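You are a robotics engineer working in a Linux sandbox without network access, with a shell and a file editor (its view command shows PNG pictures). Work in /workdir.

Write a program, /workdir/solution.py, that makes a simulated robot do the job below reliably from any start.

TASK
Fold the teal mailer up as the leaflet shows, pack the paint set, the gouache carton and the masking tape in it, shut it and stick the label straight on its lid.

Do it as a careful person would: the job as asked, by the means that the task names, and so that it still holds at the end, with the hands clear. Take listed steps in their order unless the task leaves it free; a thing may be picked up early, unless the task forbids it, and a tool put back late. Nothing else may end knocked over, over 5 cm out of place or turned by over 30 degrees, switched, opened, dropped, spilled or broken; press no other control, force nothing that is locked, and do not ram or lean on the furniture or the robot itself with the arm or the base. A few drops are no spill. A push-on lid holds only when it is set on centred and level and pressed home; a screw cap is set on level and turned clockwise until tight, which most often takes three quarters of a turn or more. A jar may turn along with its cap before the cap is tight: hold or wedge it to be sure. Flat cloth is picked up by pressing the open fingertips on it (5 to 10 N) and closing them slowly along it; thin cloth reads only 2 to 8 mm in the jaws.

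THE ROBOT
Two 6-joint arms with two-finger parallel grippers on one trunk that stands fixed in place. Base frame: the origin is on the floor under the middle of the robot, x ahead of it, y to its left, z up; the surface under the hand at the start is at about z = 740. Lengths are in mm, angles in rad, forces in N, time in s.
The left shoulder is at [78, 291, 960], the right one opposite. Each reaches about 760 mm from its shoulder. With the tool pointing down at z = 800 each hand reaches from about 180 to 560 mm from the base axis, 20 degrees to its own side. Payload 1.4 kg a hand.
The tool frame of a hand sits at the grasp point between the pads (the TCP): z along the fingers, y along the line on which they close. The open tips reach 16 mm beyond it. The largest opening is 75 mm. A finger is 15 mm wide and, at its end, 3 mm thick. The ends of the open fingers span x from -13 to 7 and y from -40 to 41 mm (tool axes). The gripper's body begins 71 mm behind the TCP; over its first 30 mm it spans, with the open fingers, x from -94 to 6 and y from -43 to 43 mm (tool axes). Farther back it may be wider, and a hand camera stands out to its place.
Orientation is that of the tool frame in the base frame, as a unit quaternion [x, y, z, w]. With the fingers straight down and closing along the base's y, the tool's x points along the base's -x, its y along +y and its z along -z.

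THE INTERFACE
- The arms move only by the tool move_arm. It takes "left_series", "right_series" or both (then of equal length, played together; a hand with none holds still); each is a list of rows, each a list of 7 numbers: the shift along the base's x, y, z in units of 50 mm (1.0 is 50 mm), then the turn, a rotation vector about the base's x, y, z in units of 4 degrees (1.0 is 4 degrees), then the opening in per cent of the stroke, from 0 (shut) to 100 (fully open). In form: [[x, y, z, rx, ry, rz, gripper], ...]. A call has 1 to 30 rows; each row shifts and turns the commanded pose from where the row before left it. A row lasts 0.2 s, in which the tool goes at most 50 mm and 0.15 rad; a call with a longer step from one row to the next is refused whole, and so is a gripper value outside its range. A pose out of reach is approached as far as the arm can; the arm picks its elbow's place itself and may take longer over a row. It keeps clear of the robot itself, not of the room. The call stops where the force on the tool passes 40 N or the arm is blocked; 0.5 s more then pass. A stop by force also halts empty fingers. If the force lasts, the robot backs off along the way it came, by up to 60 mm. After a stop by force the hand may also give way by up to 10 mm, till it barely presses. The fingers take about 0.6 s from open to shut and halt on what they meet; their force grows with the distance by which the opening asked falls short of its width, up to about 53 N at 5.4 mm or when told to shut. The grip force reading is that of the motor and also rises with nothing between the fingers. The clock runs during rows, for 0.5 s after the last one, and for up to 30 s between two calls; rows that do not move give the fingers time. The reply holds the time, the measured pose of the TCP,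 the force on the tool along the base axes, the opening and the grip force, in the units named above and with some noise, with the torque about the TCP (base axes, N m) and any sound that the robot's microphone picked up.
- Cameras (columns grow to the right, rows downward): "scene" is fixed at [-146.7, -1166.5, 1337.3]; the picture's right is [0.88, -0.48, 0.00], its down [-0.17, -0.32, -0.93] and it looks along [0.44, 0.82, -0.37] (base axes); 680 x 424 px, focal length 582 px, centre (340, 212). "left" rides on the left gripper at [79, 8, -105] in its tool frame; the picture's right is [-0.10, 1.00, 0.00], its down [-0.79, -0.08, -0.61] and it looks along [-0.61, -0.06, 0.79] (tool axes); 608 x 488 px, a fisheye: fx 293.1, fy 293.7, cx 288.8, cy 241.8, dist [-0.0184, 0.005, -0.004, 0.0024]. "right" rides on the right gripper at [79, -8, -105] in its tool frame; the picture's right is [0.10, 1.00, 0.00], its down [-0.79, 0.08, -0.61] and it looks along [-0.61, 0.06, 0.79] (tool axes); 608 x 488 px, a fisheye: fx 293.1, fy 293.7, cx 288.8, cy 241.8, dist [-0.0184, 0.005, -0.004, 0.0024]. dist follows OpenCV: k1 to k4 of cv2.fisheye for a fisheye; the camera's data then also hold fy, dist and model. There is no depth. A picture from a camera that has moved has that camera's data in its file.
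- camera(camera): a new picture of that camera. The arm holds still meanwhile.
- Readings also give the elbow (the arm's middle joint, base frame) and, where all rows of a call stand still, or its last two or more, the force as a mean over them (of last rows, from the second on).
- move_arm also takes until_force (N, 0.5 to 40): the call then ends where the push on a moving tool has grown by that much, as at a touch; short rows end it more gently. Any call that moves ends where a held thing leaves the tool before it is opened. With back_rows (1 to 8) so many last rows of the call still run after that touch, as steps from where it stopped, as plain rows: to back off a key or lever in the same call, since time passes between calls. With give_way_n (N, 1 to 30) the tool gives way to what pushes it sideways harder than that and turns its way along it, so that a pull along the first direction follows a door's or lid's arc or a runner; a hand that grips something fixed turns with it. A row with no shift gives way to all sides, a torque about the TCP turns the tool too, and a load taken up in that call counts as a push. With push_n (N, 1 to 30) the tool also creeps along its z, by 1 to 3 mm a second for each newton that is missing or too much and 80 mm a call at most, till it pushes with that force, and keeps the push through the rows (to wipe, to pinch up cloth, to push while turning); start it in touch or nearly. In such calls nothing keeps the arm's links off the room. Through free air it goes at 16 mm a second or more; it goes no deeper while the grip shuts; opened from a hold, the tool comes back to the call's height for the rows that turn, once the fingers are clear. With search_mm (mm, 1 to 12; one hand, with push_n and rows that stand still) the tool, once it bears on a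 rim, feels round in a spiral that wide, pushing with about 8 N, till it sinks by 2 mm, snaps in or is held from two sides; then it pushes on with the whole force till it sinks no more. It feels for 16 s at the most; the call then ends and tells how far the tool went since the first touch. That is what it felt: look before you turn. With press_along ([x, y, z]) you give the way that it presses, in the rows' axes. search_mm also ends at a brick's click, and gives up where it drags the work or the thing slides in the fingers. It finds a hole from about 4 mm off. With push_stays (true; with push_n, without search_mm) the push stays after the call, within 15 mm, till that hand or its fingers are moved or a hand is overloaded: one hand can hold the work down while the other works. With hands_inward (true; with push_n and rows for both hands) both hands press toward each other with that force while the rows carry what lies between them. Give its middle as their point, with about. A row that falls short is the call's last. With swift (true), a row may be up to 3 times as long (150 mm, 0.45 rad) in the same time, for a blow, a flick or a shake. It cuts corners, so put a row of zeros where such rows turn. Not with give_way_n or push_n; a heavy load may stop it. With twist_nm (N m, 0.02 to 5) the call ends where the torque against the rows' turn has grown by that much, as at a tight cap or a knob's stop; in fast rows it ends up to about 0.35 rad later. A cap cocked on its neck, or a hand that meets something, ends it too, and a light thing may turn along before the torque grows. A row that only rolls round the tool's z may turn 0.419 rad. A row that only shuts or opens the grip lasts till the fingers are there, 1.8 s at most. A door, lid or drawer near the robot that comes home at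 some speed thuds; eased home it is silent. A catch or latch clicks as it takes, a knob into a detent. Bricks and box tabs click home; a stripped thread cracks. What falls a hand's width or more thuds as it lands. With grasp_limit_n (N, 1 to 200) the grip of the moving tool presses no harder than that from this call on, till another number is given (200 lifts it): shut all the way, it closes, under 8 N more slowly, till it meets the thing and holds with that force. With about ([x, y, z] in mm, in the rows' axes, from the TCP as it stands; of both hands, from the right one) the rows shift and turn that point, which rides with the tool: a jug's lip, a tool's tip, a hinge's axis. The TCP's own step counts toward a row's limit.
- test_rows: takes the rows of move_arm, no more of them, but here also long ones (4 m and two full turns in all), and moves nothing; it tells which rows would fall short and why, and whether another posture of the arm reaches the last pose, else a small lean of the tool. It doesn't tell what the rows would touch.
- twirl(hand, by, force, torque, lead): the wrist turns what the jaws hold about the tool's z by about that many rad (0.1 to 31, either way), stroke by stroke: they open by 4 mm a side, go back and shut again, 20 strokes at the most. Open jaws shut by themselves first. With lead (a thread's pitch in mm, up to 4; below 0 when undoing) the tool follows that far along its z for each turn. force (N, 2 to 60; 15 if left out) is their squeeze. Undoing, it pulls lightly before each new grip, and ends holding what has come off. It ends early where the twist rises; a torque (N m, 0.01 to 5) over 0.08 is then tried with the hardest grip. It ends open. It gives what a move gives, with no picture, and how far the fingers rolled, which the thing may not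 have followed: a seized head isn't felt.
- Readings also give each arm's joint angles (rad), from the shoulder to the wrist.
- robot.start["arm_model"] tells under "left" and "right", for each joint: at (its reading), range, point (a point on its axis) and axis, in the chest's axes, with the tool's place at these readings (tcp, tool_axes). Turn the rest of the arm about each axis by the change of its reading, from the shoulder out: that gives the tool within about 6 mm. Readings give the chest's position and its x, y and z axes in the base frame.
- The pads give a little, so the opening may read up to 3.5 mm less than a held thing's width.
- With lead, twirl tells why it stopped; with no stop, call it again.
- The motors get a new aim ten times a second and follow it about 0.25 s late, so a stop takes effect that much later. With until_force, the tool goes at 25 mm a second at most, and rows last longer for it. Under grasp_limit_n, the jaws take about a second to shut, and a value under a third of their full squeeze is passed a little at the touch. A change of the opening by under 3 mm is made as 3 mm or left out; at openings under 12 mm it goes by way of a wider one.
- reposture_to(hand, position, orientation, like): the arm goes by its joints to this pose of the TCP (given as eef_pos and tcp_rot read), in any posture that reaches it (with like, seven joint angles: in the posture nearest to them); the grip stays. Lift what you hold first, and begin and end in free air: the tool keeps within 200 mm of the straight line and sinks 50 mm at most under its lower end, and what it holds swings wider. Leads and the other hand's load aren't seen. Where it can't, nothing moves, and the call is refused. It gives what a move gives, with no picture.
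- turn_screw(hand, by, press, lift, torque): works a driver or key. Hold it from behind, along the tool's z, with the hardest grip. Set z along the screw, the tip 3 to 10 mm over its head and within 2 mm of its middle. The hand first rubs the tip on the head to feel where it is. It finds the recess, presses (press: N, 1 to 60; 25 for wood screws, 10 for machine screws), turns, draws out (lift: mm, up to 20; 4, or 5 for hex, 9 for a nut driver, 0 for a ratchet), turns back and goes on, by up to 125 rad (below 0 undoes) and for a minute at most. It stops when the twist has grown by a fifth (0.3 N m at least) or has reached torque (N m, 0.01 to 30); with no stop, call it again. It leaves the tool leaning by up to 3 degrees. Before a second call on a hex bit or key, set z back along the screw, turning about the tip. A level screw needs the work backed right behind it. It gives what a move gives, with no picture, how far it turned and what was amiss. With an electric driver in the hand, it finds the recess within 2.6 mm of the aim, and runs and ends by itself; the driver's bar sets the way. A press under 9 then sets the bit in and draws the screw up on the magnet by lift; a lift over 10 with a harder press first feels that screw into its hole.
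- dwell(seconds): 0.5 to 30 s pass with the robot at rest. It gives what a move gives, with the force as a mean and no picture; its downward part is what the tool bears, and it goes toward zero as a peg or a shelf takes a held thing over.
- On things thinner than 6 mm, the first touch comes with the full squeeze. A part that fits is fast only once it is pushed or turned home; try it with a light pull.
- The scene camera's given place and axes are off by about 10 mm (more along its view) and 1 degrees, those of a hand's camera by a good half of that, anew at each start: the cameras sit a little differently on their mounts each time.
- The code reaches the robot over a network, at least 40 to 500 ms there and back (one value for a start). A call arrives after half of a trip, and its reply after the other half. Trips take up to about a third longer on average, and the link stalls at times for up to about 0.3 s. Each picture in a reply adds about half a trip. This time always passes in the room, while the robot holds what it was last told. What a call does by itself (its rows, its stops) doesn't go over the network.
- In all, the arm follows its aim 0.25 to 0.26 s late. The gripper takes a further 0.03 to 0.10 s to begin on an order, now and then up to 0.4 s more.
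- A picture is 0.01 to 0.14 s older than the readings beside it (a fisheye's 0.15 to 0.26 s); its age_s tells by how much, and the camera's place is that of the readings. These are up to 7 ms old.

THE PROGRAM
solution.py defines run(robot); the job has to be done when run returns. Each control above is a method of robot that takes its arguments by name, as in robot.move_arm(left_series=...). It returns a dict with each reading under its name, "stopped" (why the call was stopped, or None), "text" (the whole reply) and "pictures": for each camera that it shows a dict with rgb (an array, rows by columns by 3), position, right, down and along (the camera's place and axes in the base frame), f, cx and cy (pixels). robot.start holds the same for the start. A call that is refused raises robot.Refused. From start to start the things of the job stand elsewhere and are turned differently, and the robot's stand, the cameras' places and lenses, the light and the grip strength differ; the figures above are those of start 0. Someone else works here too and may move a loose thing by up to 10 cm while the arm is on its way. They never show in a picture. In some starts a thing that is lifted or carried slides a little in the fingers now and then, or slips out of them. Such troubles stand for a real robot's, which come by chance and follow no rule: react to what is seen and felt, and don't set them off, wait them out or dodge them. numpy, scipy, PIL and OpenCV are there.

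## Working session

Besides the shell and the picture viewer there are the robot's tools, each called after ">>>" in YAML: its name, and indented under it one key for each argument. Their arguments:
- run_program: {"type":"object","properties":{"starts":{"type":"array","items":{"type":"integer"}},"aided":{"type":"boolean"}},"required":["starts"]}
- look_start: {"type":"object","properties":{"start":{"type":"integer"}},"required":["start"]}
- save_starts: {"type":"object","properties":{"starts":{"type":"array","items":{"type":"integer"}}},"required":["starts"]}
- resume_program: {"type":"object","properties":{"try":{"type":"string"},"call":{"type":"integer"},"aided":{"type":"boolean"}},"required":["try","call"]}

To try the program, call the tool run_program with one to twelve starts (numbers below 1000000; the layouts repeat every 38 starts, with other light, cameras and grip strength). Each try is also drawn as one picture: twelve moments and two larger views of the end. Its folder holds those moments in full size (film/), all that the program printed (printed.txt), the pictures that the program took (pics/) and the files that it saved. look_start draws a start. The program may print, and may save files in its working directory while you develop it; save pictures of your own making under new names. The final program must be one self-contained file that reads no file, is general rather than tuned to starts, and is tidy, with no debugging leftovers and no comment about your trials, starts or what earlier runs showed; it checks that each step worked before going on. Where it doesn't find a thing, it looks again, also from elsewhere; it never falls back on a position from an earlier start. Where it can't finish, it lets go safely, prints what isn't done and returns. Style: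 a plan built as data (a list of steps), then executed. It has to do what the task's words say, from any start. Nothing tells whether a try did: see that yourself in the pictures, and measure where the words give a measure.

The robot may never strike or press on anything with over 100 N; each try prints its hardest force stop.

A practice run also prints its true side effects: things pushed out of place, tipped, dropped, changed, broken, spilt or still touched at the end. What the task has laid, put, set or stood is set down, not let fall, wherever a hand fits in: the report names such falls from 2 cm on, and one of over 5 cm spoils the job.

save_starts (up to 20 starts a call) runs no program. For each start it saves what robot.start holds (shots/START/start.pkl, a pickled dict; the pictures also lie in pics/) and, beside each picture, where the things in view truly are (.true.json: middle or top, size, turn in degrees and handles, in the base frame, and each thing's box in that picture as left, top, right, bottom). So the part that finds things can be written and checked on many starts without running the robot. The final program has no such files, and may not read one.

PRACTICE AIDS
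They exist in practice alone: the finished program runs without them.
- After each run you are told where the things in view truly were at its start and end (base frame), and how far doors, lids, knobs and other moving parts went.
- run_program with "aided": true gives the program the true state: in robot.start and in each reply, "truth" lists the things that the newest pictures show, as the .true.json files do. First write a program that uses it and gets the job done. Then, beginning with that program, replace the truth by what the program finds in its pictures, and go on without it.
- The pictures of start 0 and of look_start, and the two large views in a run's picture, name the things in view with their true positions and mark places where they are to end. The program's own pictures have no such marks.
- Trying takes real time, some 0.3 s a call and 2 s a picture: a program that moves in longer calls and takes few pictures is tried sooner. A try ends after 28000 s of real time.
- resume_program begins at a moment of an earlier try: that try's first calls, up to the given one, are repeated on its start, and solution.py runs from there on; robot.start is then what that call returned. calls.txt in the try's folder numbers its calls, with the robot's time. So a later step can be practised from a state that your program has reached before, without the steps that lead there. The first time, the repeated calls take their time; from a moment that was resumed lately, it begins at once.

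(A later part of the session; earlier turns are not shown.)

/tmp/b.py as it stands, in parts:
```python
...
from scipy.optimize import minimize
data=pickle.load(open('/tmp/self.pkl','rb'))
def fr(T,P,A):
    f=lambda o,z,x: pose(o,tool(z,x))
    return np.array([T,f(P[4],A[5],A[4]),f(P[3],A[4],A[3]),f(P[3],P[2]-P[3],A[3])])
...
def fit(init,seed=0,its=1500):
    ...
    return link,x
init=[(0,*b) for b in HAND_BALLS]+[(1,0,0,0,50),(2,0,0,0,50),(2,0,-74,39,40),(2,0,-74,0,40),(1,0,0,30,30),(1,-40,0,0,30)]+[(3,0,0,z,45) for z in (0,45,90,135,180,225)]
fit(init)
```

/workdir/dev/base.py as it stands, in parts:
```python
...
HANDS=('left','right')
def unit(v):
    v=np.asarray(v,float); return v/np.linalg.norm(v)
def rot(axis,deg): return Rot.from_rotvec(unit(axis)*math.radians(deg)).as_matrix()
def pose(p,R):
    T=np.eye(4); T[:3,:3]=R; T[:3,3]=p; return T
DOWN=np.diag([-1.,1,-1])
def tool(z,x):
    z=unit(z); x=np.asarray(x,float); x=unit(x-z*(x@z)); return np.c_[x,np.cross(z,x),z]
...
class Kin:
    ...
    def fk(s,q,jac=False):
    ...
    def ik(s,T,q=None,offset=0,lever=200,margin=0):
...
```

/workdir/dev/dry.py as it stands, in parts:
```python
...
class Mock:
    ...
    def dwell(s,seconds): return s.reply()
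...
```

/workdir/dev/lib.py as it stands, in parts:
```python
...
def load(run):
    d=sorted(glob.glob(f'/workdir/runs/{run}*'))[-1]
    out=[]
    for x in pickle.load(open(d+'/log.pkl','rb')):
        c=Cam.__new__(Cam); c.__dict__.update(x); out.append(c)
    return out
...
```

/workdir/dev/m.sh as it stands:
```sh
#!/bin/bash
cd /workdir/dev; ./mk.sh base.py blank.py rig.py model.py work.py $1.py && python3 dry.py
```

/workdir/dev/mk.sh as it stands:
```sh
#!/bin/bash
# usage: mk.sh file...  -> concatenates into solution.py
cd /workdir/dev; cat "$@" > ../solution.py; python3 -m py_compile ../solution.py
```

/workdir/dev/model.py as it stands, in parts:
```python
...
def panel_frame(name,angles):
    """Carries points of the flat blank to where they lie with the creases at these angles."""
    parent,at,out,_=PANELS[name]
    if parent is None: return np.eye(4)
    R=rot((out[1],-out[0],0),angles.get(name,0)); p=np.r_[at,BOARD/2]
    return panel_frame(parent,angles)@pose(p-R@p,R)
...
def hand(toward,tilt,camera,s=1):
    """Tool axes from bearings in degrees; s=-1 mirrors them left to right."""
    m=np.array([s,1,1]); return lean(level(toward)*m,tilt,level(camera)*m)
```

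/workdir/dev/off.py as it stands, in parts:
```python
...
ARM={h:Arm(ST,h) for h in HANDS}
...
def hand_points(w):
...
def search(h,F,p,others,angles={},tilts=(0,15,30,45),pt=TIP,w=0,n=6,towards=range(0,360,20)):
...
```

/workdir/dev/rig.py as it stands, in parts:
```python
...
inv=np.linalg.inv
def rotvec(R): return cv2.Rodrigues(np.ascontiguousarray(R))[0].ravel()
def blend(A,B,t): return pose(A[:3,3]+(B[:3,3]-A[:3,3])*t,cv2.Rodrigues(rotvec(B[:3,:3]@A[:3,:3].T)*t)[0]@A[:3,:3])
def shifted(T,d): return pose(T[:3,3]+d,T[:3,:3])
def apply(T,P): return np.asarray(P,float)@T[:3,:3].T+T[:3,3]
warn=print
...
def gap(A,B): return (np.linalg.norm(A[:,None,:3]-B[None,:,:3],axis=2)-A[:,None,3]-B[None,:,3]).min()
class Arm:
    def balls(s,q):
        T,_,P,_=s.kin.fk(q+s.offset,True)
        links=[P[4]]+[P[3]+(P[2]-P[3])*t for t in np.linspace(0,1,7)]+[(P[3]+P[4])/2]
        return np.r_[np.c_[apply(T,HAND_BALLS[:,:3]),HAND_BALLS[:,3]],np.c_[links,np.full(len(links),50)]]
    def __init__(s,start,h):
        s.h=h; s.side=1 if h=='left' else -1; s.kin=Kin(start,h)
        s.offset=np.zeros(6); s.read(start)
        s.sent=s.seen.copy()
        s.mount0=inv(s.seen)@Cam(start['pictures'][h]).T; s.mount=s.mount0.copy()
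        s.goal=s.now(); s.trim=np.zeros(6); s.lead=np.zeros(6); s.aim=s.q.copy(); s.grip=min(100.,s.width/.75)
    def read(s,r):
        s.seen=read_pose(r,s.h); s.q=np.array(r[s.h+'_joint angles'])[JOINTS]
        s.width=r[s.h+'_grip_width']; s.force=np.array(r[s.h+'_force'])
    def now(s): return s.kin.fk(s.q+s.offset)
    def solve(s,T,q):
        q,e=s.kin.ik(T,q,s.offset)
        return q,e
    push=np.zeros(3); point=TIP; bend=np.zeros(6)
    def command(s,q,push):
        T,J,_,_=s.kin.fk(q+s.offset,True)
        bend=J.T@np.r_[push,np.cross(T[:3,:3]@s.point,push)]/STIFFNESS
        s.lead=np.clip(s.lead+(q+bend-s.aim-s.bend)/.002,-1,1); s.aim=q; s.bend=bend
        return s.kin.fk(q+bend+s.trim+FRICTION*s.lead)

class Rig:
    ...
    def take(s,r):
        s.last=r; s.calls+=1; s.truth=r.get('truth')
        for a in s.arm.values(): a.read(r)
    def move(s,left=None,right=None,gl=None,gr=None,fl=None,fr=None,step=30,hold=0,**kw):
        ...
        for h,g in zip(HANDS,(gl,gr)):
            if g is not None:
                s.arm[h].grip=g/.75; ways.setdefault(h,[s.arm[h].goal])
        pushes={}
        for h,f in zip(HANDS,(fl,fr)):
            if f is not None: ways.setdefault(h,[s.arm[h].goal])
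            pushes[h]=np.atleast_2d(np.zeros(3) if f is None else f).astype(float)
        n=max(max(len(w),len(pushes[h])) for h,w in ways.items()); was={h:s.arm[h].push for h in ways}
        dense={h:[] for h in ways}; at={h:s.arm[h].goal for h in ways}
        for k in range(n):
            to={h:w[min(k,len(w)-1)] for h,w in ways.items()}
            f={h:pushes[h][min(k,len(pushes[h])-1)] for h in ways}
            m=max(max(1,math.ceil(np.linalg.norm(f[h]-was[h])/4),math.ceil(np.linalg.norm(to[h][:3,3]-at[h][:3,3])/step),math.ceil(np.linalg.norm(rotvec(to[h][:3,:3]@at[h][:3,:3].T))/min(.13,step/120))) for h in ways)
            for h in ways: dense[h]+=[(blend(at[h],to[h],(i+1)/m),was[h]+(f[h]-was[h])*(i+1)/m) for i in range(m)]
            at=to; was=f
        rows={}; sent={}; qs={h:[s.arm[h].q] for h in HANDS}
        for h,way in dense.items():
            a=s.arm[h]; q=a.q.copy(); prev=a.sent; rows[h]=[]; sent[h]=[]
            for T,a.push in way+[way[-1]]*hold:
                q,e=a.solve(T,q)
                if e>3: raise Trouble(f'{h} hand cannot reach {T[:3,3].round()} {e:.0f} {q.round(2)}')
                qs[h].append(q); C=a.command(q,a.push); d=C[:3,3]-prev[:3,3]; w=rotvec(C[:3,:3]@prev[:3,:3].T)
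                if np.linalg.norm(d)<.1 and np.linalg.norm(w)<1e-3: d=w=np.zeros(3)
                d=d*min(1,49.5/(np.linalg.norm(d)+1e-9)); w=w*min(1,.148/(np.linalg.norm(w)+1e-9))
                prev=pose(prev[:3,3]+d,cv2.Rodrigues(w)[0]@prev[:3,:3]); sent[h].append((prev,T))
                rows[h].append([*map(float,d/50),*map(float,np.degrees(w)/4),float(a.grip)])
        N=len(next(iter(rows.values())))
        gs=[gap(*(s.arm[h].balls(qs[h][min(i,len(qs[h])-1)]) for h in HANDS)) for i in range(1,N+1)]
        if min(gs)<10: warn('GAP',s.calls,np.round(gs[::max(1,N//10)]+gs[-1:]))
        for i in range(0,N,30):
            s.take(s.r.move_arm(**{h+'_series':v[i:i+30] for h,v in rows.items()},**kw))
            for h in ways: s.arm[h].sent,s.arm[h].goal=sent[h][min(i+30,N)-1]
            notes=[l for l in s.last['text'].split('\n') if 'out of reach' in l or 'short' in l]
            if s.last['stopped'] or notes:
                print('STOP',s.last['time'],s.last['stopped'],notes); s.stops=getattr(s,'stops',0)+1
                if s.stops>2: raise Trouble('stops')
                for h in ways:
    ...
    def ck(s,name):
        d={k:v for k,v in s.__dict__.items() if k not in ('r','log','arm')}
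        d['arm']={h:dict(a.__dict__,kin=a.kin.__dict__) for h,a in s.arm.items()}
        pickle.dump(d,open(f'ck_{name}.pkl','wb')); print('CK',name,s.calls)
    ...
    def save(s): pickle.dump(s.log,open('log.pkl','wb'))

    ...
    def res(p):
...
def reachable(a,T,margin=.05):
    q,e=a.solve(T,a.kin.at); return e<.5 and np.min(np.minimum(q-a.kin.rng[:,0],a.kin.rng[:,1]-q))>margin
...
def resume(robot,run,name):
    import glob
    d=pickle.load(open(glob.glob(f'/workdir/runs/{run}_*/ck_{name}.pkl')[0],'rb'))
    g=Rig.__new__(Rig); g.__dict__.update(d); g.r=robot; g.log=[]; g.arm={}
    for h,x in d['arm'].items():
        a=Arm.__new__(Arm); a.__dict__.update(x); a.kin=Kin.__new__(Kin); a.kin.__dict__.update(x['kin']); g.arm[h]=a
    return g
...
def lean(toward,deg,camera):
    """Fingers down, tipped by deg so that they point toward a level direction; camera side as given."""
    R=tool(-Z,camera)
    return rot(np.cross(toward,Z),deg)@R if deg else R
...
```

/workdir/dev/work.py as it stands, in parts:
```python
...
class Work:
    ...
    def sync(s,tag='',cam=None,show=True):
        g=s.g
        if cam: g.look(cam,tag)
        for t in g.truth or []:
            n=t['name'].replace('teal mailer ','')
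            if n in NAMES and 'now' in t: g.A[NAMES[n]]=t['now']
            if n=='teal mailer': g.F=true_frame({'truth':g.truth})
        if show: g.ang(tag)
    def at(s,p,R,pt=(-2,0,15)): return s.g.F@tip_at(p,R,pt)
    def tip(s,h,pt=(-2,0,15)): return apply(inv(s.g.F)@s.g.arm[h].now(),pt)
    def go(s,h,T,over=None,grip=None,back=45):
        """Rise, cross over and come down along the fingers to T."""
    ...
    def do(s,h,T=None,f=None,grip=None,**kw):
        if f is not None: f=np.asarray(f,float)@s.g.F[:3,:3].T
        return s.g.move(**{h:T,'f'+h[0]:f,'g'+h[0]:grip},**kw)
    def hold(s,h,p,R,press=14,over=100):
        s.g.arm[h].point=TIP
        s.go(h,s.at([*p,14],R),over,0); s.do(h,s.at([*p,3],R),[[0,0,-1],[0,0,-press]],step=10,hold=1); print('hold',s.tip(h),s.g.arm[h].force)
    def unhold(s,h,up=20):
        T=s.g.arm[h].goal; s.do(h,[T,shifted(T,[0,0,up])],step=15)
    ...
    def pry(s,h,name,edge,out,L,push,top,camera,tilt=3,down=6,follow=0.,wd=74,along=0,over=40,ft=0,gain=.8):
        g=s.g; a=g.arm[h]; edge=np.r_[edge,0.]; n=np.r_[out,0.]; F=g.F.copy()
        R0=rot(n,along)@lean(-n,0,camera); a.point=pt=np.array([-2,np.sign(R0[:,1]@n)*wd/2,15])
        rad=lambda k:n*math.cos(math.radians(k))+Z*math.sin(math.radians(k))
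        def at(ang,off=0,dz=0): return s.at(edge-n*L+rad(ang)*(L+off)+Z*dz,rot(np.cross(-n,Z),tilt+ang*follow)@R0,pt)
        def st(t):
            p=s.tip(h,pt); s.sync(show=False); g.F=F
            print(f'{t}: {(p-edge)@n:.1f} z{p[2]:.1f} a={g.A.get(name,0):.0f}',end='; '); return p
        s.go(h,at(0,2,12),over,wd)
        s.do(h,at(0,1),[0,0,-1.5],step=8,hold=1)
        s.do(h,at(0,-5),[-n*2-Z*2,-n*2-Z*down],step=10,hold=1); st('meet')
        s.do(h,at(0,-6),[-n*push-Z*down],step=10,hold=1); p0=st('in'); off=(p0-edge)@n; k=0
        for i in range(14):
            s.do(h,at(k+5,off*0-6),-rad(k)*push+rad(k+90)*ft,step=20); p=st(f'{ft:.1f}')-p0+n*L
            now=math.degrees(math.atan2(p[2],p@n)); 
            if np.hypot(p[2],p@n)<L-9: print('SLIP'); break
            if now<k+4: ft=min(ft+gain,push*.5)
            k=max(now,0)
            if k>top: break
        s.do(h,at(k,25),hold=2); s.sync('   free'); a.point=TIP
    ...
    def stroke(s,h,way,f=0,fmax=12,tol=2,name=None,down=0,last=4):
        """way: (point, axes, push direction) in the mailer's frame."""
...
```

```bash
cd /workdir/dev; cat >> /tmp/b.py <<'E'
link,x=fit(init)
g=resume(None,'034','front'); l,r=g.arm['left'],g.arm['right']
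def B(h,q):
    T,_,P,A=ARM[h].kin.fk(q,True); F=fr(T,P,A)[link]; return np.c_[np.einsum('kij,kj->ki',F[:,:3,:3],x[:,:3])+F[:,:3,3],x[:,3]]
for q in (l.q,l.kin.ik(l.sent,l.q)[0]):
    a,b=B('left',q),B('right',r.q); D=np.linalg.norm(a[:,None,:3]-b[None,:,:3],axis=2)-a[:,None,3]-b[None,:,3]
    print(D.min(),np.unravel_index(D.argmin(),D.shape))
    print(apply(inv(g.F)@l.kin.fk(q),[[79,8,-105],[-44,0,-140]]))
print(apply(inv(g.F)@r.now(),[[79,8,-105],[-44,0,-140],[-94,43,-71],[-94,-43,-71]]))
E
python3 /tmp/b.py | tail -8; grep -n "STOP" ../runs/034*/printed.txt | cut -c1-220 | head -7; sed -n 70,84p ../runs/034*/calls.txt
```

```text
 [-65.3  80.  120.7]]
62.07004399741308 (np.int64(24), np.int64(18))
[[-22.7 -64.7  44.5]
 [-90.8  43.9  42.6]]
[[ 138.7 -127.1  248.8]
 [  21.2  -92.2  286.2]
 [ -36.7 -111.5  212.8]
 [ -14.5  -29.1  224. ]]
10:STOP 134.4 None ['right hand out of reach, approached as far as the arm can: row 14 (row 14: the arm would meet the other arm; short by 8.0 mm and 0.052 rad)']
11:STOP 135.3 None ['right hand out of reach, approached as far as the arm can: row 1 (row 1: the arm would meet the other arm; short by 12.0 mm and 0.035 rad)']
12:STOP 136.2 None ['right hand out of reach, approached as far as the arm can: row 1 (row 1: the arm would meet the other arm; short by 10.0 mm and 0.017 rad)']
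13:STOP 137.2 None ['right hand out of reach, approached as far as the arm can: row 1 (row 1: the arm would meet the other arm; short by 12.0 mm and 0.017 rad)']
14:meet: -8.9 z129.3 a=0 [-0.1  0.9]; STOP 138.1 None ['right hand out of reach, approached as far as the arm can: row 1 (row 1: the arm would meet the other arm; short by 12.0 mm and 0.035 rad)']
15:in: -8.9 z129.3 a=0 [1.  0.5]; STOP 139.0 None ['right hand out of reach, approached as far as the arm can: row 1 (row 1: the arm would meet the other arm; short by 21.0 mm and 0.052 rad)']
16:0.0: -8.9 z129.3 a=0 [ 0.9 -0.4]; STOP 140.0 None ['right hand out of reach, approached as far as the arm can: row 1 (row 1: the arm would meet the other arm; short by 21.0 mm and 0.052 rad)']
70 110.8 s move_arm
71 111.7 s move_arm
72 113.4 s move_arm
73 116.9 s move_arm
74 118.0 s move_arm
75 120.6 s move_arm
76 125.1 s move_arm
77 126.7 s move_arm
78 129.0 s move_arm
79 130.3 s move_arm
80 130.5 s camera
81 134.4 s move_arm
82 135.3 s move_arm
83 136.2 s move_arm
84 137.2 s move_arm
```

```bash
cd /workdir; ls runs/034*/film; python3 -c "
import cv2,glob
f=sorted(glob.glob('runs/034*/film/*'))[-1]; a=cv2.imread(f); print(a.shape)
b=cv2.imread('runs/034_start13/film.png')[600:]
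cv2.imwrite('/tmp/m.png',cv2.resize(a,None,fx=1.5,fy=1.5))"
```

```text
00_82s.png
01_88s.png
02_96s.png
03_101s.png
04_107s.png
05_113s.png
06_121s.png
07_129s.png
08_136s.png
09_144s.png
10_152s.png
11_152s.png
(400, 640, 3)
```

View /tmp/m.png

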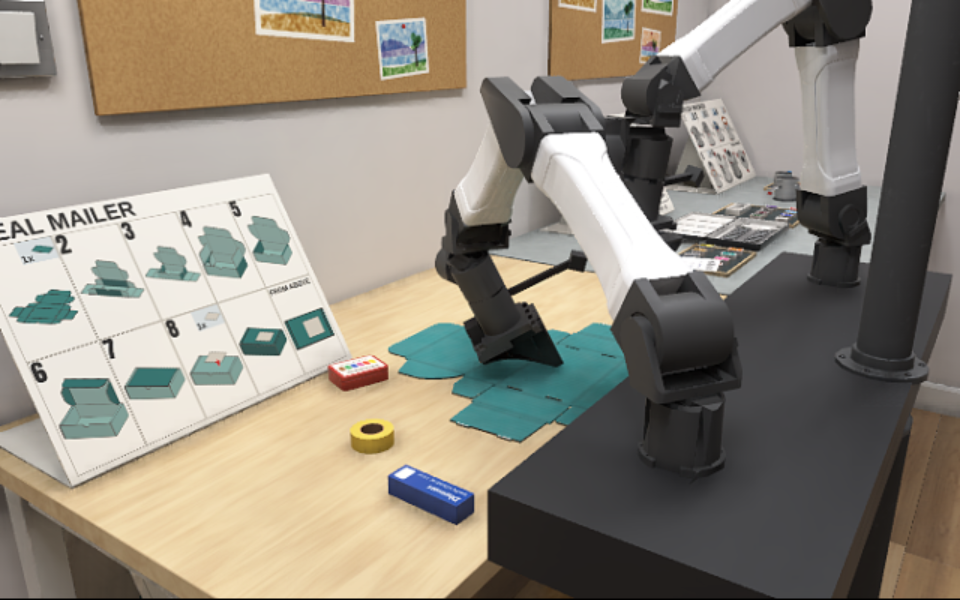

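```bash
cd /workdir/dev; cat > /tmp/a.py <<'E'
exec(open('/workdir/dev/off.py').read())
import re,glob
out=pickle.load(open(glob.glob('/workdir/runs/038*/self.pkl')[0],'rb'))
H=hand_points(0); cam=H[-12:]; res=[]
for ql,way,text in out:
    m=re.search(r'\(row (\d+): the arm would meet the other arm; short by ([\d.]+) mm',text)
    k=len(way) if not m else int(m.group(1))-1
    TL=ARM['left'].kin.fk(ql); c=apply(TL,[79,8,-105])
    best=None
    for T in way[2:k]:
        d=np.linalg.norm(apply(T,H[:-44])-c,axis=1).min()
        if best is None or d<best[0]: best=(round(d),round(np.linalg.norm(T[:3,3]-TL[:3,3])))
    if best: res.append(best)
print(sorted(res)[:50])
g=resume(None,'034','front'); l,r=g.arm['left'],g.arm['right']
print(np.linalg.norm(apply(r.now(),hand_points(40))-apply(l.now(),[79,8,-105]),axis=1).min(), r.width)
E
python3 /tmp/a.py
```

```text
[(0, 109), (2, 95), (2, 102), (2, 112), (2, 127), (2, 132), (3, 42), (3, 46), (3, 83), (3, 87), (3, 88), (3, 107), (4, 67), (4, 72), (4, 98), (4, 100), (4, 110), (4, 123), (5, 74), (5, 80), (6, 117), (6, 121), (7, 70), (7, 92), (8, 71), (8, 82), (8, 107), (9, 73), (9, 95), (9, 128), (10, 43), (10, 97), (10, 101), (10, 135), (11, 62), (11, 89), (11, 105), (12, 65), (12, 84), (12, 92), (12, 114), (12, 135), (13, 72), (13, 85), (13, 115), (15, 105), (16, 72), (16, 72), (18, 73), (19, 22)]
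52.899018298432644 40.0
```

```bash
cd /workdir/dev; cat > e19.py <<'E'
def run(robot):
    g=resume(robot,'034','front'); w=Work(g); g.stops=-20
    L,A=g.arm['left'],g.arm['right']
    def row(a,b): return [*map(float,(b[:3,3]-a[:3,3])/50),*map(float,np.degrees(rotvec(b[:3,:3]@a[:3,:3].T))/4),53.]
    g.take(robot.dwell(seconds=.5)); A.sent=A.seen.copy(); A.goal=A.now(); A.aim=A.q.copy()
    def probe(tag):
        o=[]
        for d in (-X,-Z,Y,Z,X,-Y):
            d=g.F[:3,:3]@d; way=[shifted(A.sent,d*5*i) for i in range(21)]
            t=robot.test_rows(right_series=[row(x,y) for x,y in zip(way,way[1:])])['text']
            o.append(t[t.find('(row'):][:40] if 'short' in t else 'ok')
        print(tag,o)
    probe('pressing')
    w.do('left',f=[0,0,-5]); probe('light')
    w.do('left',f=[0,-5,-27]); probe('pressing')
    R=lean(Y,9,X); w.do('right',[shifted(A.goal,g.F[:3,:3]@[60,0,0]),w.at([130,-125,30],R),w.at([30,-125,30],R)],step=10); print(w.tip('right')); probe('low')
E
./mk.sh base.py blank.py rig.py model.py work.py e19.py
```

```text
(no output)
```

>>> resume_program:
  try: "034_start13"
  call: 84
  aided: true

```text
start 13: the program ran to its end; ended at 154 s after 28 calls; force stops 0; side effects: pc mailer is still touched; picture: runs/039_start13/film.png
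truly, at the start (base frame, mm): teal mailer middle [388.0, -89.0, 741.0], turned -87.0 degrees; paint set middle [575.0, 148.0, 750.0], turned 70.0 degrees; teal mailer inside top [392.0, -88.0, 743.0], turned -87.0 degrees; gouache carton middle [302.0, 331.0, 751.0], turned -3.0 degrees; masking tape middle [435.0, 272.0, 749.0], turned -115.0 degrees; label middle [300.0, -432.0, 815.0], turned -77.0 degrees; teal mailer right outer wall middle [394.0, -209.0, 741.0], turned to -0.0 degrees (shut 90.0, open 0.0); teal mailer right front ear middle [311.0, -208.0, 741.0], turned to -0.0 degrees (shut 90.0, open 0.0); teal mailer right wall top middle [396.0, -240.0, 741.0], turned to 0.0 degrees (shut 90.0, open 0.0); teal mailer front wall middle [304.0, -93.0, 741.0], turned to 0.0 degrees (shut 90.0, open 0.0); teal mailer right inner wall middle [398.0, -271.0, 741.0], turned to 0.0 degrees (shut 90.0, open 0.0); teal mailer right back ear middle [476.0, -199.0, 741.0], turned to 0.0 degrees (shut 90.0, open 0.0); teal mailer back wall middle [472.0, -84.0, 741.0], turned to -0.0 degrees (shut 90.0, open 0.0); teal mailer left front ear middle [299.0, 22.0, 741.0], turned to -0.0 degrees (shut 90.0, open 0.0); teal mailer left outer wall middle [381.0, 32.0, 741.0], turned to -0.0 degrees (shut 90.0, open 0.0); teal mailer right lid wing middle [561.0, -181.0, 741.0], turned to 0.0 degrees (shut 90.0, open 0.0)
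truly, at the end (base frame, mm): teal mailer middle [349.0, -32.0, 741.0], turned -88.0 degrees; paint set middle [575.0, 148.0, 750.0], turned 70.0 degrees; teal mailer inside top [353.0, -32.0, 743.0], turned -88.0 degrees; gouache carton middle [302.0, 331.0, 751.0], turned -3.0 degrees; masking tape middle [435.0, 272.0, 749.0], turned -115.0 degrees; label middle [300.0, -432.0, 815.0], turned -77.0 degrees; teal mailer front wall middle [265.0, -34.0, 742.0], turned to 0.0 degrees (shut 90.0, open 0.0); teal mailer back wall middle [433.0, -29.0, 741.0], turned to -0.0 degrees (shut 90.0, open 0.0); teal mailer right front ear middle [269.0, -149.0, 742.0], turned to 0.0 degrees (shut 90.0, open 0.0); teal mailer right outer wall middle [352.0, -153.0, 742.0], turned to 0.0 degrees (shut 90.0, open 0.0); teal mailer left outer wall middle [345.0, 89.0, 742.0], turned to 0.0 degrees (shut 90.0, open 0.0); teal mailer right back ear middle [434.0, -144.0, 742.0], turned to 0.0 degrees (shut 90.0, open 0.0); teal mailer left back ear middle [428.0, 85.0, 742.0], turned to 0.0 degrees (shut 90.0, open 0.0); teal mailer right wall top middle [353.0, -183.0, 742.0], turned to -0.0 degrees (shut 90.0, open 0.0); teal mailer lid middle [515.0, -27.0, 742.0], turned to 0.0 degrees (shut 90.0, open 0.0); teal mailer left front ear middle [263.0, 81.0, 742.0], turned to 0.0 degrees (shut 90.0, open 0.0)
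truly, parts that move: teal mailer right outer wall turns from 90 (shut) to 0 (open) degrees: -0 at the start, -0 to -0 on the way, 0 at the end; teal mailer right front ear turns from 90 (shut) to 0 (open) degrees: -0 at the start, -0 to -0 on the way, 0 at the end; teal mailer right wall top turns from 90 (shut) to 0 (open) degrees: 0 at the start, 0 to 0 on the way, -0 at the end; teal mailer front wall turns from 90 (shut) to 0 (open) degrees: 0 at the start, 0 to 0 on the way, 0 at the end; teal mailer right inner wall turns from 90 (shut) to 0 (open) degrees: 0 at the start, 0 to 0 on the way, -0 at the end; teal mailer right back ear turns from 90 (shut) to 0 (open) degrees: 0 at the start, 0 to 0 on the way, 0 at the end; teal mailer back wall turns from 90 (shut) to 0 (open) degrees: -0 at the start, -0 to -0 on the way, -0 at the end; teal mailer left front ear turns from 90 (shut) to 0 (open) degrees: -0 at the start, -0 to -0 on the way, 0 at the end
pressing ['(row 1: the arm would meet the other arm', 'ok', '(row 1: the arm would meet the other arm', '(row 1: the arm would meet the other arm', 'ok', 'ok']
light ['(row 6: the arm would meet the other arm', 'ok', 'ok', 'ok', 'ok', 'ok']
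pressing ['(row 1: the arm would meet the other arm', 'ok', '(row 1: the arm would meet the other arm', '(row 1: the arm would meet the other arm', 'ok', 'ok']
[  27.  -124.8   30.5]
low ["(row 6: the arm would meet the robot's b", 'ok', '(row 20: the arm would meet the other ar', 'ok', 'ok', "(row 1: the arm would meet the robot's b"]
```

```bash
cd /workdir/dev; cat > e19.py <<'E'
def run(robot):
    g=resume(robot,'028','start'); w=Work(g); rng=np.random.default_rng(1); g.stops=-20
    L,A=g.arm['left'],g.arm['right']
    def row(a,b): return [*map(float,(b[:3,3]-a[:3,3])/50),*map(float,np.degrees(rotvec(b[:3,:3]@a[:3,:3].T))/4),0.]
    def rnd(h,c):
        az=rng.uniform(-110,110)-70*g.arm[h].side
        return pose(c,lean(rot(Z,az)@X,rng.uniform(0,50),rot(Z,rng.uniform(-180,180))@X))
    def test(U,d):
        if not all(reachable(A,shifted(U,d*t),.1) for t in (1,.5,0)): return None
        far=shifted(U,d); way=[A.sent,blend(A.sent,far,.5)]+[shifted(U,d*t) for t in np.linspace(1,0,29)]
        try: return (L.q.copy(),way[1:],robot.test_rows(right_series=[row(x,y) for x,y in zip(way,way[1:])])['text'])
        except robot.Refused as e: return None
    w.go('right',pose([380,-300,930],DOWN),150,0,back=0); w.go('left',pose([250,450,930],DOWN),150,0,back=0); out=[]; body=[]
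    while len(body)<200:
        r=test(rnd('right',np.array([rng.uniform(190,230),rng.uniform(-250,40),rng.uniform(755,830)])),np.array([170,0,0.]))
        if r: body.append(r)
    for i in range(14):
        while True:
            T=rnd('left',np.array([rng.uniform(350,480),rng.uniform(-70,60),800]))
            if reachable(L,T,.2): break
        w.go('left',T,110,0,back=0); n=0
        while n<25:
            r=test(rnd('right',T[:3,3]+[rng.uniform(-160,40),rng.uniform(30,110),rng.uniform(-20,200)]),np.array([0,-260,0.]))
            if r: out.append(r); n+=1
    pickle.dump((out,body),open('self.pkl','wb'))
E
./mk.sh base.py blank.py rig.py model.py work.py e19.py
```

```text
(no output)
```

>>> resume_program:
  try: "028_start13"
  call: 50
  aided: true

```text
start 13: the program ran to its end; ended at 300 s after 583 calls; force stops 0; side effects: none; picture: runs/040_start13/film.png
truly, at the start (base frame, mm): teal mailer middle [388.0, -89.0, 741.0], turned -87.0 degrees; paint set middle [575.0, 148.0, 750.0], turned 70.0 degrees; teal mailer inside top [392.0, -88.0, 743.0], turned -87.0 degrees; gouache carton middle [302.0, 331.0, 751.0], turned -3.0 degrees; masking tape middle [435.0, 272.0, 749.0], turned -115.0 degrees; label middle [300.0, -432.0, 815.0], turned -77.0 degrees; teal mailer right outer wall middle [394.0, -209.0, 741.0], turned to -0.0 degrees (shut 90.0, open 0.0); teal mailer right front ear middle [311.0, -208.0, 741.0], turned to -0.0 degrees (shut 90.0, open 0.0); teal mailer right wall top middle [396.0, -240.0, 741.0], turned to 0.0 degrees (shut 90.0, open 0.0); teal mailer front wall middle [304.0, -93.0, 741.0], turned to 0.0 degrees (shut 90.0, open 0.0); teal mailer right inner wall middle [398.0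, -271.0, 741.0], turned to 0.0 degrees (shut 90.0, open 0.0); teal mailer right back ear middle [476.0, -199.0, 741.0], turned to 0.0 degrees (shut 90.0, open 0.0); teal mailer back wall middle [472.0, -84.0, 741.0], turned to -0.0 degrees (shut 90.0, open 0.0); teal mailer left front ear middle [299.0, 22.0, 741.0], turned to -0.0 degrees (shut 90.0, open 0.0); teal mailer left outer wall middle [381.0, 32.0, 741.0], turned to -0.0 degrees (shut 90.0, open 0.0); teal mailer right lid wing middle [561.0, -181.0, 741.0], turned to 0.0 degrees (shut 90.0, open 0.0)
truly, at the end (base frame, mm): teal mailer middle [348.0, -31.0, 742.0], turned -89.0 degrees; paint set middle [575.0, 148.0, 750.0], turned 70.0 degrees; teal mailer inside top [352.0, -31.0, 743.0], turned -89.0 degrees; gouache carton middle [302.0, 331.0, 751.0], turned -3.0 degrees; masking tape middle [435.0, 272.0, 749.0], turned -115.0 degrees; label middle [300.0, -432.0, 815.0], turned -77.0 degrees; teal mailer back wall middle [432.0, -29.0, 742.0], turned to -0.0 degrees (shut 90.0, open 0.0); teal mailer front wall middle [264.0, -33.0, 742.0], turned to 0.1 degrees (shut 90.0, open 0.0); teal mailer right outer wall middle [351.0, -152.0, 742.0], turned to 0.0 degrees (shut 90.0, open 0.0); teal mailer left outer wall middle [345.0, 90.0, 742.0], turned to 0.0 degrees (shut 90.0, open 0.0); teal mailer right back ear middle [434.0, -144.0, 742.0], turned to 0.0 degrees (shut 90.0, open 0.0); teal mailer left back ear middle [428.0, 86.0, 742.0], turned to 0.0 degrees (shut 90.0, open 0.0); teal mailer lid middle [515.0, -27.0, 741.0], turned to 0.0 degrees (shut 90.0, open 0.0); teal mailer right wall top middle [352.0, -183.0, 742.0], turned to 0.0 degrees (shut 90.0, open 0.0); teal mailer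 right front ear middle [268.0, -148.0, 742.0], turned to 0.0 degrees (shut 90.0, open 0.0); teal mailer left front ear middle [262.0, 81.0, 742.0], turned to 0.0 degrees (shut 90.0, open 0.0)
truly, parts that move: teal mailer right outer wall turns from 90 (shut) to 0 (open) degrees: -0 at the start, -0 to -0 on the way, 0 at the end; teal mailer right front ear turns from 90 (shut) to 0 (open) degrees: -0 at the start, -0 to -0 on the way, 0 at the end; teal mailer right wall top turns from 90 (shut) to 0 (open) degrees: 0 at the start, 0 to 0 on the way, 0 at the end; teal mailer front wall turns from 90 (shut) to 0 (open) degrees: 0 at the start, 0 to 0.1 on the way, 0.1 at the end; teal mailer right inner wall turns from 90 (shut) to 0 (open) degrees: 0 at the start, 0 to 0 on the way, 0 at the end; teal mailer right back ear turns from 90 (shut) to 0 (open) degrees: 0 at the start, 0 to 0 on the way, 0 at the end; teal mailer back wall turns from 90 (shut) to 0 (open) degrees: -0 at the start, -0 to -0 on the way, -0 at the end; teal mailer left front ear turns from 90 (shut) to 0 (open) degrees: -0 at the start, -0 to -0 on the way, 0 at the end
```

```bash
cd /workdir/dev; cat > /tmp/a.py <<'E'
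exec(open('/workdir/dev/off.py').read())
import re,glob
out,body=pickle.load(open(glob.glob('/workdir/runs/040*/self.pkl')[0],'rb'))
def frames(h,q):
    T,_,P,A=ARM[h].kin.fk(q,True); return T,P,A
def parse(out,what):
  data=[]
  for ql,way,text in out:
    m=re.search(r'\(row (\d+): the arm would meet the '+what+r'[^;]*; short by ([\d.]+) mm',text)
    if 'every row' in text: k=len(way)-1; free=True; back=0
    elif m: k=int(m.group(1))-1; free=False; back=float(m.group(2))
    else: continue
    if k<3: continue
    qr=ARM['right'].kin.ik(shifted(way[k],unit(way[2][:3,3]-way[-1][:3,3])*min(back,9)),ARM['right'].kin.at)[0]
    data.append((free,frames('left',ql),frames('right',qr),ql,qr))
  return data
d=parse(out,'other'); print(len(d),sum(x[0] for x in d))
old=pickle.load(open('/tmp/self.pkl','rb'))[:480]; pickle.dump(old+d,open('/tmp/self.pkl','wb'))
b=parse(body,'robot'); print(len(b),sum(x[0] for x in b)); pickle.dump(b,open('/tmp/body.pkl','wb'))
import matplotlib; matplotlib.use('Agg'); import matplotlib.pyplot as plt
H=hand_points(0); fig,ax=plt.subplots(1,3,figsize=(15,5))
for free,_,(T,P,A),_,_ in b:
    W=apply(T,H); c='g' if free else 'r'
    cam=apply(T,[79,-8,-105]); ax[0].plot(cam[0],cam[2],c+'.')
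    k=W[:-44,0].argmin(); ax[1].plot(W[k,0],W[k,2],c+'.')
    m=apply(T,[-44,0,-166]); ax[2].plot(m[0],m[2],c+'.')
for a in ax: a.grid()
plt.savefig('/tmp/m.png',dpi=70)
E
python3 /tmp/a.py; sed -i 's/for z in (0,45,90,135,180,225)\]/for z in (0,45,90,135,180,225,265)]+[(3,0,40,225,40),(3,0,-40,225,40)]/; s/^fit(init)$//' /tmp/b.py; python3 /tmp/b.py | cut -c1-900
```

```text
324 48
200 116
[ -82.5   -9.4 -166.3] [  0.  -74.   39.5] [ -82.6   -8.4 -166.3]
[[0, -3, -4, 7, 8], [0, -45, 6, -23, 3], [0, -2, 28, -58, 9], [0, -86, -5, -57, 11], [0, -46, 36, -74, 7], [0, -38, -6, -132, 19], [0, -89, 35, -71, 6], [0, -85, -38, -86, 8], [0, -41, 13, -142, 21], [0, -45, -6, -162, 32], [0, 91, -1, -118, 7], [0, 48, -8, -117, 7], [0, 4, -19, -134, 4], [1, 34, -3, -13, 29], [2, -1, 9, -1, 49], [2, -9, -42, 71, 23], [2, -17, -39, 12, 26], [1, 36, -14, 9, 23], [1, -30, 2, -4, 31], [3, -3, 7, -10, 47], [3, -4, 8, 22, 44], [3, -2, -32, 65, 32], [3, 0, -27, 107, 37], [3, -24, -32, 178, 39], [3, 0, 0, 224, 46], [3, -11, 3, 266, 56], [3, -23, 38, 239, 26], [3, -41, -45, 212, 49]]
[-11.3  -6.6  -3.5   0.1   3.7   7.5  21.9] [-7.7 -4.4 -0.9]
27.64768168486588 (np.int64(27), np.int64(18))
[[  7.  -23.2 144.2]
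 [-65.3  80.  120.7]]
-0.6723990783612592 (np.int64(27), np.int64(18))
[[-22.7 -64.7  44.5]
 [-90.8  43.9  42.6]]
[[ 138.7 -127.1  248.8]
 [  21.2  -92.2  286.2]
 [ -36.7 -111.5  212.8]
 [ -14.5  -29.1  224. ]]Traceback (most recent call last):
  File "/tmp/a.py", line 20, in <module>
    import matplotlib; matplotlib.use('Agg'); import matplotlib.pyplot as plt
    ^^^^^^^^^^^^^^^^^
ModuleNotFoundError: No module named 'matplotlib'
```

View /tmp/m.png

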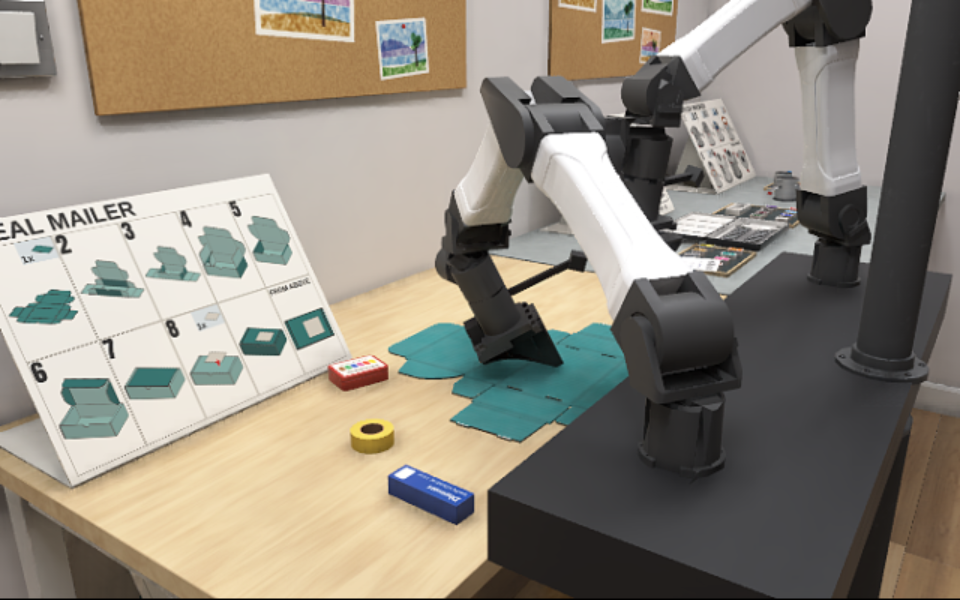

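```bash
cd /workdir/dev; cat > /tmp/c.py <<'E'
exec(open('/workdir/dev/off.py').read())
b=pickle.load(open('/tmp/body.pkl','rb'))
H=hand_points(0); rows=[]
free=np.array([d[0] for d in b])
def gapb(x,z0,z1):
    o=[]
    for _,_,(T,P,A),_,_ in b:
        W=apply(T,H); o.append(np.hypot(np.maximum(W[:,0]-x,0),np.maximum(np.maximum(W[:,2]-z1,z0-W[:,2]),0)).min()+min(0,0))
    return np.array(o)
for x in (100,110,120):
  for z1 in (840,860,880):
    o=gapb(x,760,z1); print(x,z1,np.percentile(o[~free],[0,10,50,75,90,100]),np.percentile(o[free],[0,5,20]))
o=gapb(110,760,860)
for i in np.argsort(-np.where(free,0,o))[:14]:
    T=b[i][2][0]; print(round(o[i]),T[:3,3].round(),b[i][4].round(2).tolist(),apply(T,[79,-8,-105]).round())
E
python3 /tmp/c.py
```

```text
100 840 [12.4 41.  59.4 64.3 71.4 80.6] [15.4 26.4 43.3]
100 860 [ 4.6 34.9 57.6 61.7 68.8 76.6] [ 0.   9.1 29.6]
100 880 [ 0.  25.5 57.4 61.6 68.5 75.8] [ 0.   0.  22.4]
110 840 [ 5.4 37.6 49.9 54.3 62.2 70.6] [ 7.6 21.7 41.5]
110 860 [ 1.2 26.8 47.8 51.7 58.8 66.7] [ 0.   7.  23.2]
110 880 [ 0.  19.3 47.4 51.6 58.5 65.8] [ 0.  0. 14.]
120 840 [ 5.3 30.7 40.4 44.7 52.5 60.6] [ 3.4 20.6 36. ]
120 860 [ 0.  17.7 37.8 41.7 48.9 56.9] [ 0.   1.7 21.4]
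120 880 [ 0.  12.4 37.4 41.6 48.5 55.8] [0.  0.  5.9]
67 [284. -15. 763.] [0.73, 0.5, 2.25, -0.03, 1.36, 0.72] [191. -68. 840.]
66 [ 288. -106.  762.] [0.36, 0.43, 2.58, -0.34, 1.04, 0.5] [ 191. -170.  824.]
64 [308. -27. 773.] [0.8, 0.42, 2.31, -0.08, 1.68, 0.78] [194. -58. 831.]
63 [300. -66. 793.] [0.5, 0.33, 2.62, -0.51, 1.15, 0.61] [ 194. -133.  834.]
63 [285. -80. 758.] [0.52, 0.43, 2.47, -0.14, 1.3, 0.88] [ 189. -106.  845.]
62 [321. -59. 794.] [0.9, 0.38, 2.25, 0.12, 2.09, 0.77] [195. -66. 832.]
62 [297. -62. 775.] [0.82, 0.45, 2.15, 0.31, 1.79, 0.69] [190. -79. 850.]
59 [ 310. -120.  766.] [0.8, 0.39, 2.37, 0.17, 2.13, 1.21] [195. -71. 809.]
59 [307.  27. 796.] [1.0, 0.54, 1.93, 0.44, 2.02, 1.48] [194.  64. 852.]
59 [ 304. -127.  799.] [0.8, 0.31, 2.28, 0.45, 2.15, 1.28] [194. -70. 843.]
57 [323. -77. 816.] [0.87, 0.19, 2.5, -0.16, 2.13, 0.87] [193. -74. 833.]
57 [236.   3. 775.] [0.67, 0.6, 2.26, -0.1, 0.84, 0.54] [183. -97. 842.]
56 [321.  17. 774.] [1.03, 0.53, 2.38, -0.41, 2.18, 1.41] [195.  45. 796.]
56 [ 301. -171.  789.] [0.48, 0.11, 2.6, 0.03, 1.74, 0.84] [ 188. -151.  853.]
```

```bash
cd /workdir/dev; python3 - <<'E'
s=open('rig.py').read()
s=s.replace('''class Arm:
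''','''GUARD=np.array([[0,-3,-4,7,8],[0,-86,-5,-57,11],[0,-2,28,-58,9],[0,-2,-28,-58,9],[0,-38,-6,-132,19],[0,-89,35,-71,7],[0,-85,-38,-86,8],[0,-43,0,-162,34],[0,91,0,-118,7],[0,48,0,-117,7],
  [1,34,-3,-13,29],[2,-1,9,-1,49],[2,-9,-42,71,23],[2,-17,-39,12,26],[1,-30,2,-4,31],[3,-3,7,-10,47],[3,-4,8,22,44],[3,-2,-32,65,32],[3,0,-27,107,37],[3,-12,-30,142,38],[3,-24,-32,178,39],[3,0,0,224,46],[3,-11,3,266,56],[3,-41,-45,212,49]],float)
class Arm:
    def guard(s,q):
        T,_,P,A=s.kin.fk(q,True); F=np.array([T,pose(P[4],tool(A[5],A[4])),pose(P[3],tool(A[4],A[3])),pose(P[3],tool(P[2]-P[3],A[3]))])[GUARD[:,0].astype(int)]
        return np.c_[np.einsum('kij,kj->ki',F[:,:3,:3],GUARD[:,1:4])+F[:,:3,3],GUARD[:,4]]
''')
s=s.replace("rows={}; sent={}; qs={h:[s.arm[h].q] for h in HANDS}","rows={}; sent={}; qs={h:[s.arm[h].q] for h in HANDS}; qc={h:[s.arm[h].aim+s.arm[h].bend] for h in HANDS}")
s=s.replace("qs[h].append(q); C=a.command(q,a.push);","qs[h].append(q); C=a.command(q,a.push); qc[h].append(q+a.bend)\n                lim=np.minimum(q+a.bend-a.kin.rng[:,0],a.kin.rng[:,1]-q-a.bend)\n                if lim.min()<.02: flags.add(f'{h} joint {lim.argmin()}')\n                B=a.balls(q+a.bend)[:13]\n                if ((B[:,0]-B[:,3]<172)&(B[:,2]-B[:,3]<860)).any(): flags.add(h+' body')\n               ")
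s=s.replace("dense={h:[] for h in ways};","flags=set(); dense={h:[] for h in ways};")
s=s.replace("""        gs=[gap(*(s.arm[h].balls(qs[h][min(i,len(qs[h])-1)]) for h in HANDS)) for i in range(1,N+1)]
        if min(gs)<10: warn('GAP',s.calls,np.round(gs[::max(1,N//10)]+gs[-1:]))""","""        gs=min(gap(*(s.arm[h].balls(qs[h][min(i,len(qs[h])-1)])[:14] for h in HANDS)) for i in range(1,N+1))
        gc=min(gap(*(s.arm[h].guard(qc[h][min(i,len(qc[h])-1)]) for h in HANDS)) for i in range(1,N+1))
        if gs<8 or gc<12 or flags: warn('GAP',s.calls,round(gs),round(gc),*flags)""")
open('rig.py','w').write(s)
E
cat > e20.py <<'E'
def crease(name,th,x,r,off=-4):
    """a point off the outer face of the front or back wall, and the way that folds it"""
    sy=-1 if name=='front' else 1; P=panel_frame(name,{name:th})
    return apply(P,[x,sy*(56.5+r),off]),P[:3,2]
def run(robot):
    g=resume(robot,'028','start'); w=Work(g)
    w.hold('left',[-40,178],hand(30,28,225),16); w.do('left',f=[3,0,-21]); w.sync('held','left')
    w.pry('right',('wing',1),[127.5,178],[1,0],45.5,7,52,-Y,tilt=4,wd=60,down=5,gain=.7,ft=.5,along=20)
    g.ck('wing')
    w.unhold('left'); w.hold('left',[-60,10],hand(0,45,270),12); w.do('left',f=[0,0,-20]); w.sync('held','left'); print(w.tip('left'))
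    R=hand(180,45,270)
    w.go('right',w.at([140,176,5],R),60,0); w.do('right',w.at([108,176,5],R),step=10,hold=1); w.sync('under','right')
    def way(rows): return [(crease('back',th,x,r)[0],hand(az,45,270),crease('back',th,x,r)[1]) for th,x,r,az in rows]
    f=w.stroke('right',way([(10,95,118,180),(25,80,112,180),(45,72,95,180),(65,70,60,195),(85,55,45,210),(105,30,45,220),(125,15,45,225),(140,10,45,225)]),f=1,name='back',last=2); w.sync('140','scene')
    g.ck('b140')
    w.do('left',[g.arm['left'].goal,w.at([-100,10,20],hand(0,45,270)),w.at([-200,10,60],hand(0,45,270))])
    w.stroke('right',way([(155,10,45,225),(168,10,45,225),(178,10,45,225)]),f=f,name='back',fmax=18); w.sync('178','scene')
    w.do('right',[w.at(p,R) for p,R,_ in way([(160,10,45,225),(130,20,45,225),(100,40,45,215),(70,70,45,200),(60,110,45,190)])],hold=2); w.sync('free')
    g.ck('back'); g.save()
E
./m.sh e20
```

```text
dry ok 59
```

>>> resume_program:
  try: "028_start13"
  call: 50
  aided: true

```text
start 13: the program ran to its end; ended at 154 s after 54 calls; force stops 0; side effects: none; picture: runs/041_start13/film.png
truly, at the start (base frame, mm): teal mailer middle [388.0, -89.0, 741.0], turned -87.0 degrees; paint set middle [575.0, 148.0, 750.0], turned 70.0 degrees; teal mailer inside top [392.0, -88.0, 743.0], turned -87.0 degrees; gouache carton middle [302.0, 331.0, 751.0], turned -3.0 degrees; masking tape middle [435.0, 272.0, 749.0], turned -115.0 degrees; label middle [300.0, -432.0, 815.0], turned -77.0 degrees; teal mailer right outer wall middle [394.0, -209.0, 741.0], turned to -0.0 degrees (shut 90.0, open 0.0); teal mailer right front ear middle [311.0, -208.0, 741.0], turned to -0.0 degrees (shut 90.0, open 0.0); teal mailer right wall top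 middle [396.0, -240.0, 741.0], turned to 0.0 degrees (shut 90.0, open 0.0); teal mailer front wall middle [304.0, -93.0, 741.0], turned to 0.0 degrees (shut 90.0, open 0.0); teal mailer right inner wall middle [398.0, -271.0, 741.0], turned to 0.0 degrees (shut 90.0, open 0.0); teal mailer right back ear middle [476.0, -199.0, 741.0], turned to 0.0 degrees (shut 90.0, open 0.0); teal mailer back wall middle [472.0, -84.0, 741.0], turned to -0.0 degrees (shut 90.0, open 0.0); teal mailer left front ear middle [299.0, 22.0, 741.0], turned to -0.0 degrees (shut 90.0, open 0.0); teal mailer left outer wall middle [381.0, 32.0, 741.0], turned to -0.0 degrees (shut 90.0, open 0.0); teal mailer right lid wing middle [561.0, -181.0, 741.0], turned to 0.0 degrees (shut 90.0, open 0.0)
truly, at the end (base frame, mm): teal mailer middle [349.0, -31.0, 742.0], turned -88.0 degrees; paint set middle [575.0, 148.0, 750.0], turned 70.0 degrees; teal mailer inside top [353.0, -31.0, 743.0], turned -88.0 degrees; gouache carton middle [302.0, 331.0, 751.0], turned -3.0 degrees; masking tape middle [435.0, 272.0, 749.0], turned -115.0 degrees; label middle [300.0, -432.0, 815.0], turned -77.0 degrees; teal mailer right back ear middle [435.0, -144.0, 742.0], turned to 0.0 degrees (shut 90.0, open 0.0); teal mailer left inner wall middle [343.0, 151.0, 742.0], turned to -0.0 degrees (shut 90.0, open 0.0); teal mailer left wall top middle [344.0, 120.0, 742.0], turned to -0.0 degrees (shut 90.0, open 0.0); teal mailer right lid wing middle [519.0, -128.0, 742.0], turned to 0.0 degrees (shut 90.0, open 0.0); teal mailer right outer wall middle [352.0, -152.0, 742.0], turned to 0.0 degrees (shut 90.0, open 0.0); teal mailer right wall top middle [353.0, -183.0, 742.0], turned to 0.0 degrees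 (shut 90.0, open 0.0); teal mailer left outer wall middle [345.0, 90.0, 742.0], turned to 0.0 degrees (shut 90.0, open 0.0); teal mailer right inner wall middle [354.0, -213.0, 742.0], turned to 0.0 degrees (shut 90.0, open 0.0); teal mailer back wall middle [433.0, -29.0, 742.0], turned to -0.0 degrees (shut 90.0, open 0.0); teal mailer left back ear middle [428.0, 86.0, 742.0], turned to 0.0 degrees (shut 90.0, open 0.0)
truly, parts that move: teal mailer right outer wall turns from 90 (shut) to 0 (open) degrees: -0 at the start, -0 to -0 on the way, 0 at the end; teal mailer right front ear turns from 90 (shut) to 0 (open) degrees: -0 at the start, -0 to -0 on the way, 0 at the end; teal mailer right wall top turns from 90 (shut) to 0 (open) degrees: 0 at the start, 0 to 0 on the way, 0 at the end; teal mailer front wall turns from 90 (shut) to 0 (open) degrees: 0 at the start, 0 to 0 on the way, 0 at the end; teal mailer right inner wall turns from 90 (shut) to 0 (open) degrees: 0 at the start, 0 to 0 on the way, 0 at the end; teal mailer right back ear turns from 90 (shut) to 0 (open) degrees: 0 at the start, 0 to 0 on the way, 0 at the end; teal mailer back wall turns from 90 (shut) to 0 (open) degrees: -0 at the start, -0 to -0 on the way, -0 at the end; teal mailer left front ear turns from 90 (shut) to 0 (open) degrees: -0 at the start, -0 to -0 on the way, 0 at the end
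hold [-45.4 172.1  -0.7] [-3.   3.3 16.9]
held 91.5 @[348, -31, 742] -89 t0
meet: -2.0 z1.8 a=0; in: -10.2 z2.7 a=-0; 0.5: -10.0 z6.6 a=2; 0.5: -10.1 z6.7 a=4; 1.2: -10.3 z7.7 a=5; 1.9: -10.3 z7.7 a=5; 2.6: -10.1 z8.6 a=6; 3.3: -10.7 z11.0 a=8; 3.5: -11.1 z14.1 a=12; 3.5: -11.0 z14.5 a=13; 3.5: -11.0 z14.5 a=13; 3.5: -11.0 z14.5 a=13; 3.5: -11.0 z14.5 a=13; 3.5: -11.0 z14.5 a=13; 3.5: -11.0 z14.5 a=13; 3.5: -11.0 z14.5 a=13;    free 115.5 @[348, -31, 742] -89 t0
CK wing 75
hold [-64.5   6.6  -0.4] [1.2 0.8 9.1]
held 125.8 @[348, -31, 741] -89 t0
[-65.4   6.3  -2. ]
under 132.1 @[348, -31, 741] -89 t0
1.0 [ 4.  2. -4.] a=0; 0.0 [-0. -1. -0.] a=0; 0.1 [0. 1. 1.] a=0; 0.1 [-0. -0. -2.] a=0; 0.1 [ 0. -0. -0.] a=0; 0.1 [-0. -0. -1.] a=0; 0.2 [-0. -1. -1.] a=0; 0.6 [-1.  3.  5.] a=0; 0.0 [-0.  0. -0.] a=0; 
140 142.1 @[349, -31, 741] -88 t0
CK b140 95
0.0 [ 0.  0. -1.] a=0; 0.2 [-0.  1.  1.] a=0; 0.0 [ 1. -1. -3.] a=-0; 0.7 [ 1. -1. -3.] a=-0; 1.5 [-1. -1. -2.] a=-0; 2.0 [ 0. -1. -2.] a=-0; 
178 150.9 @[349, -31, 742] -88 t0
free 154.0 @[349, -31, 742] -88 t0
CK back 104
```

```bash
cd /workdir/dev; sed -i 's/ft=min(ft+gain,push\*.5)/ft=min(ft+gain,push*.65)/' work.py; sed -i "s/f=\[3,0,-21\]/f=[5,0,-24]/; s/45.5,7,52,-Y,tilt=4,wd=60,down=5,gain=.7,ft=.5,along=20)/45.5,10,48,-Y,tilt=4,wd=60,down=5,gain=.9,ft=2,along=20)\n    if g.A['wing',1]<10: return/" e20.py; ./m.sh e20
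```

```text
Traceback (most recent call last):
  File "/workdir/dev/dry.py", line 32, in <module>
    ns['run'](m); print('dry ok',round(m.t))
    ~~~~~~~~~^^^
  File "solution.py", line 466, in run
    if g.A['wing',1]<10: return
       ~~~^^^^^^^^^^
KeyError: ('wing', 1)
```

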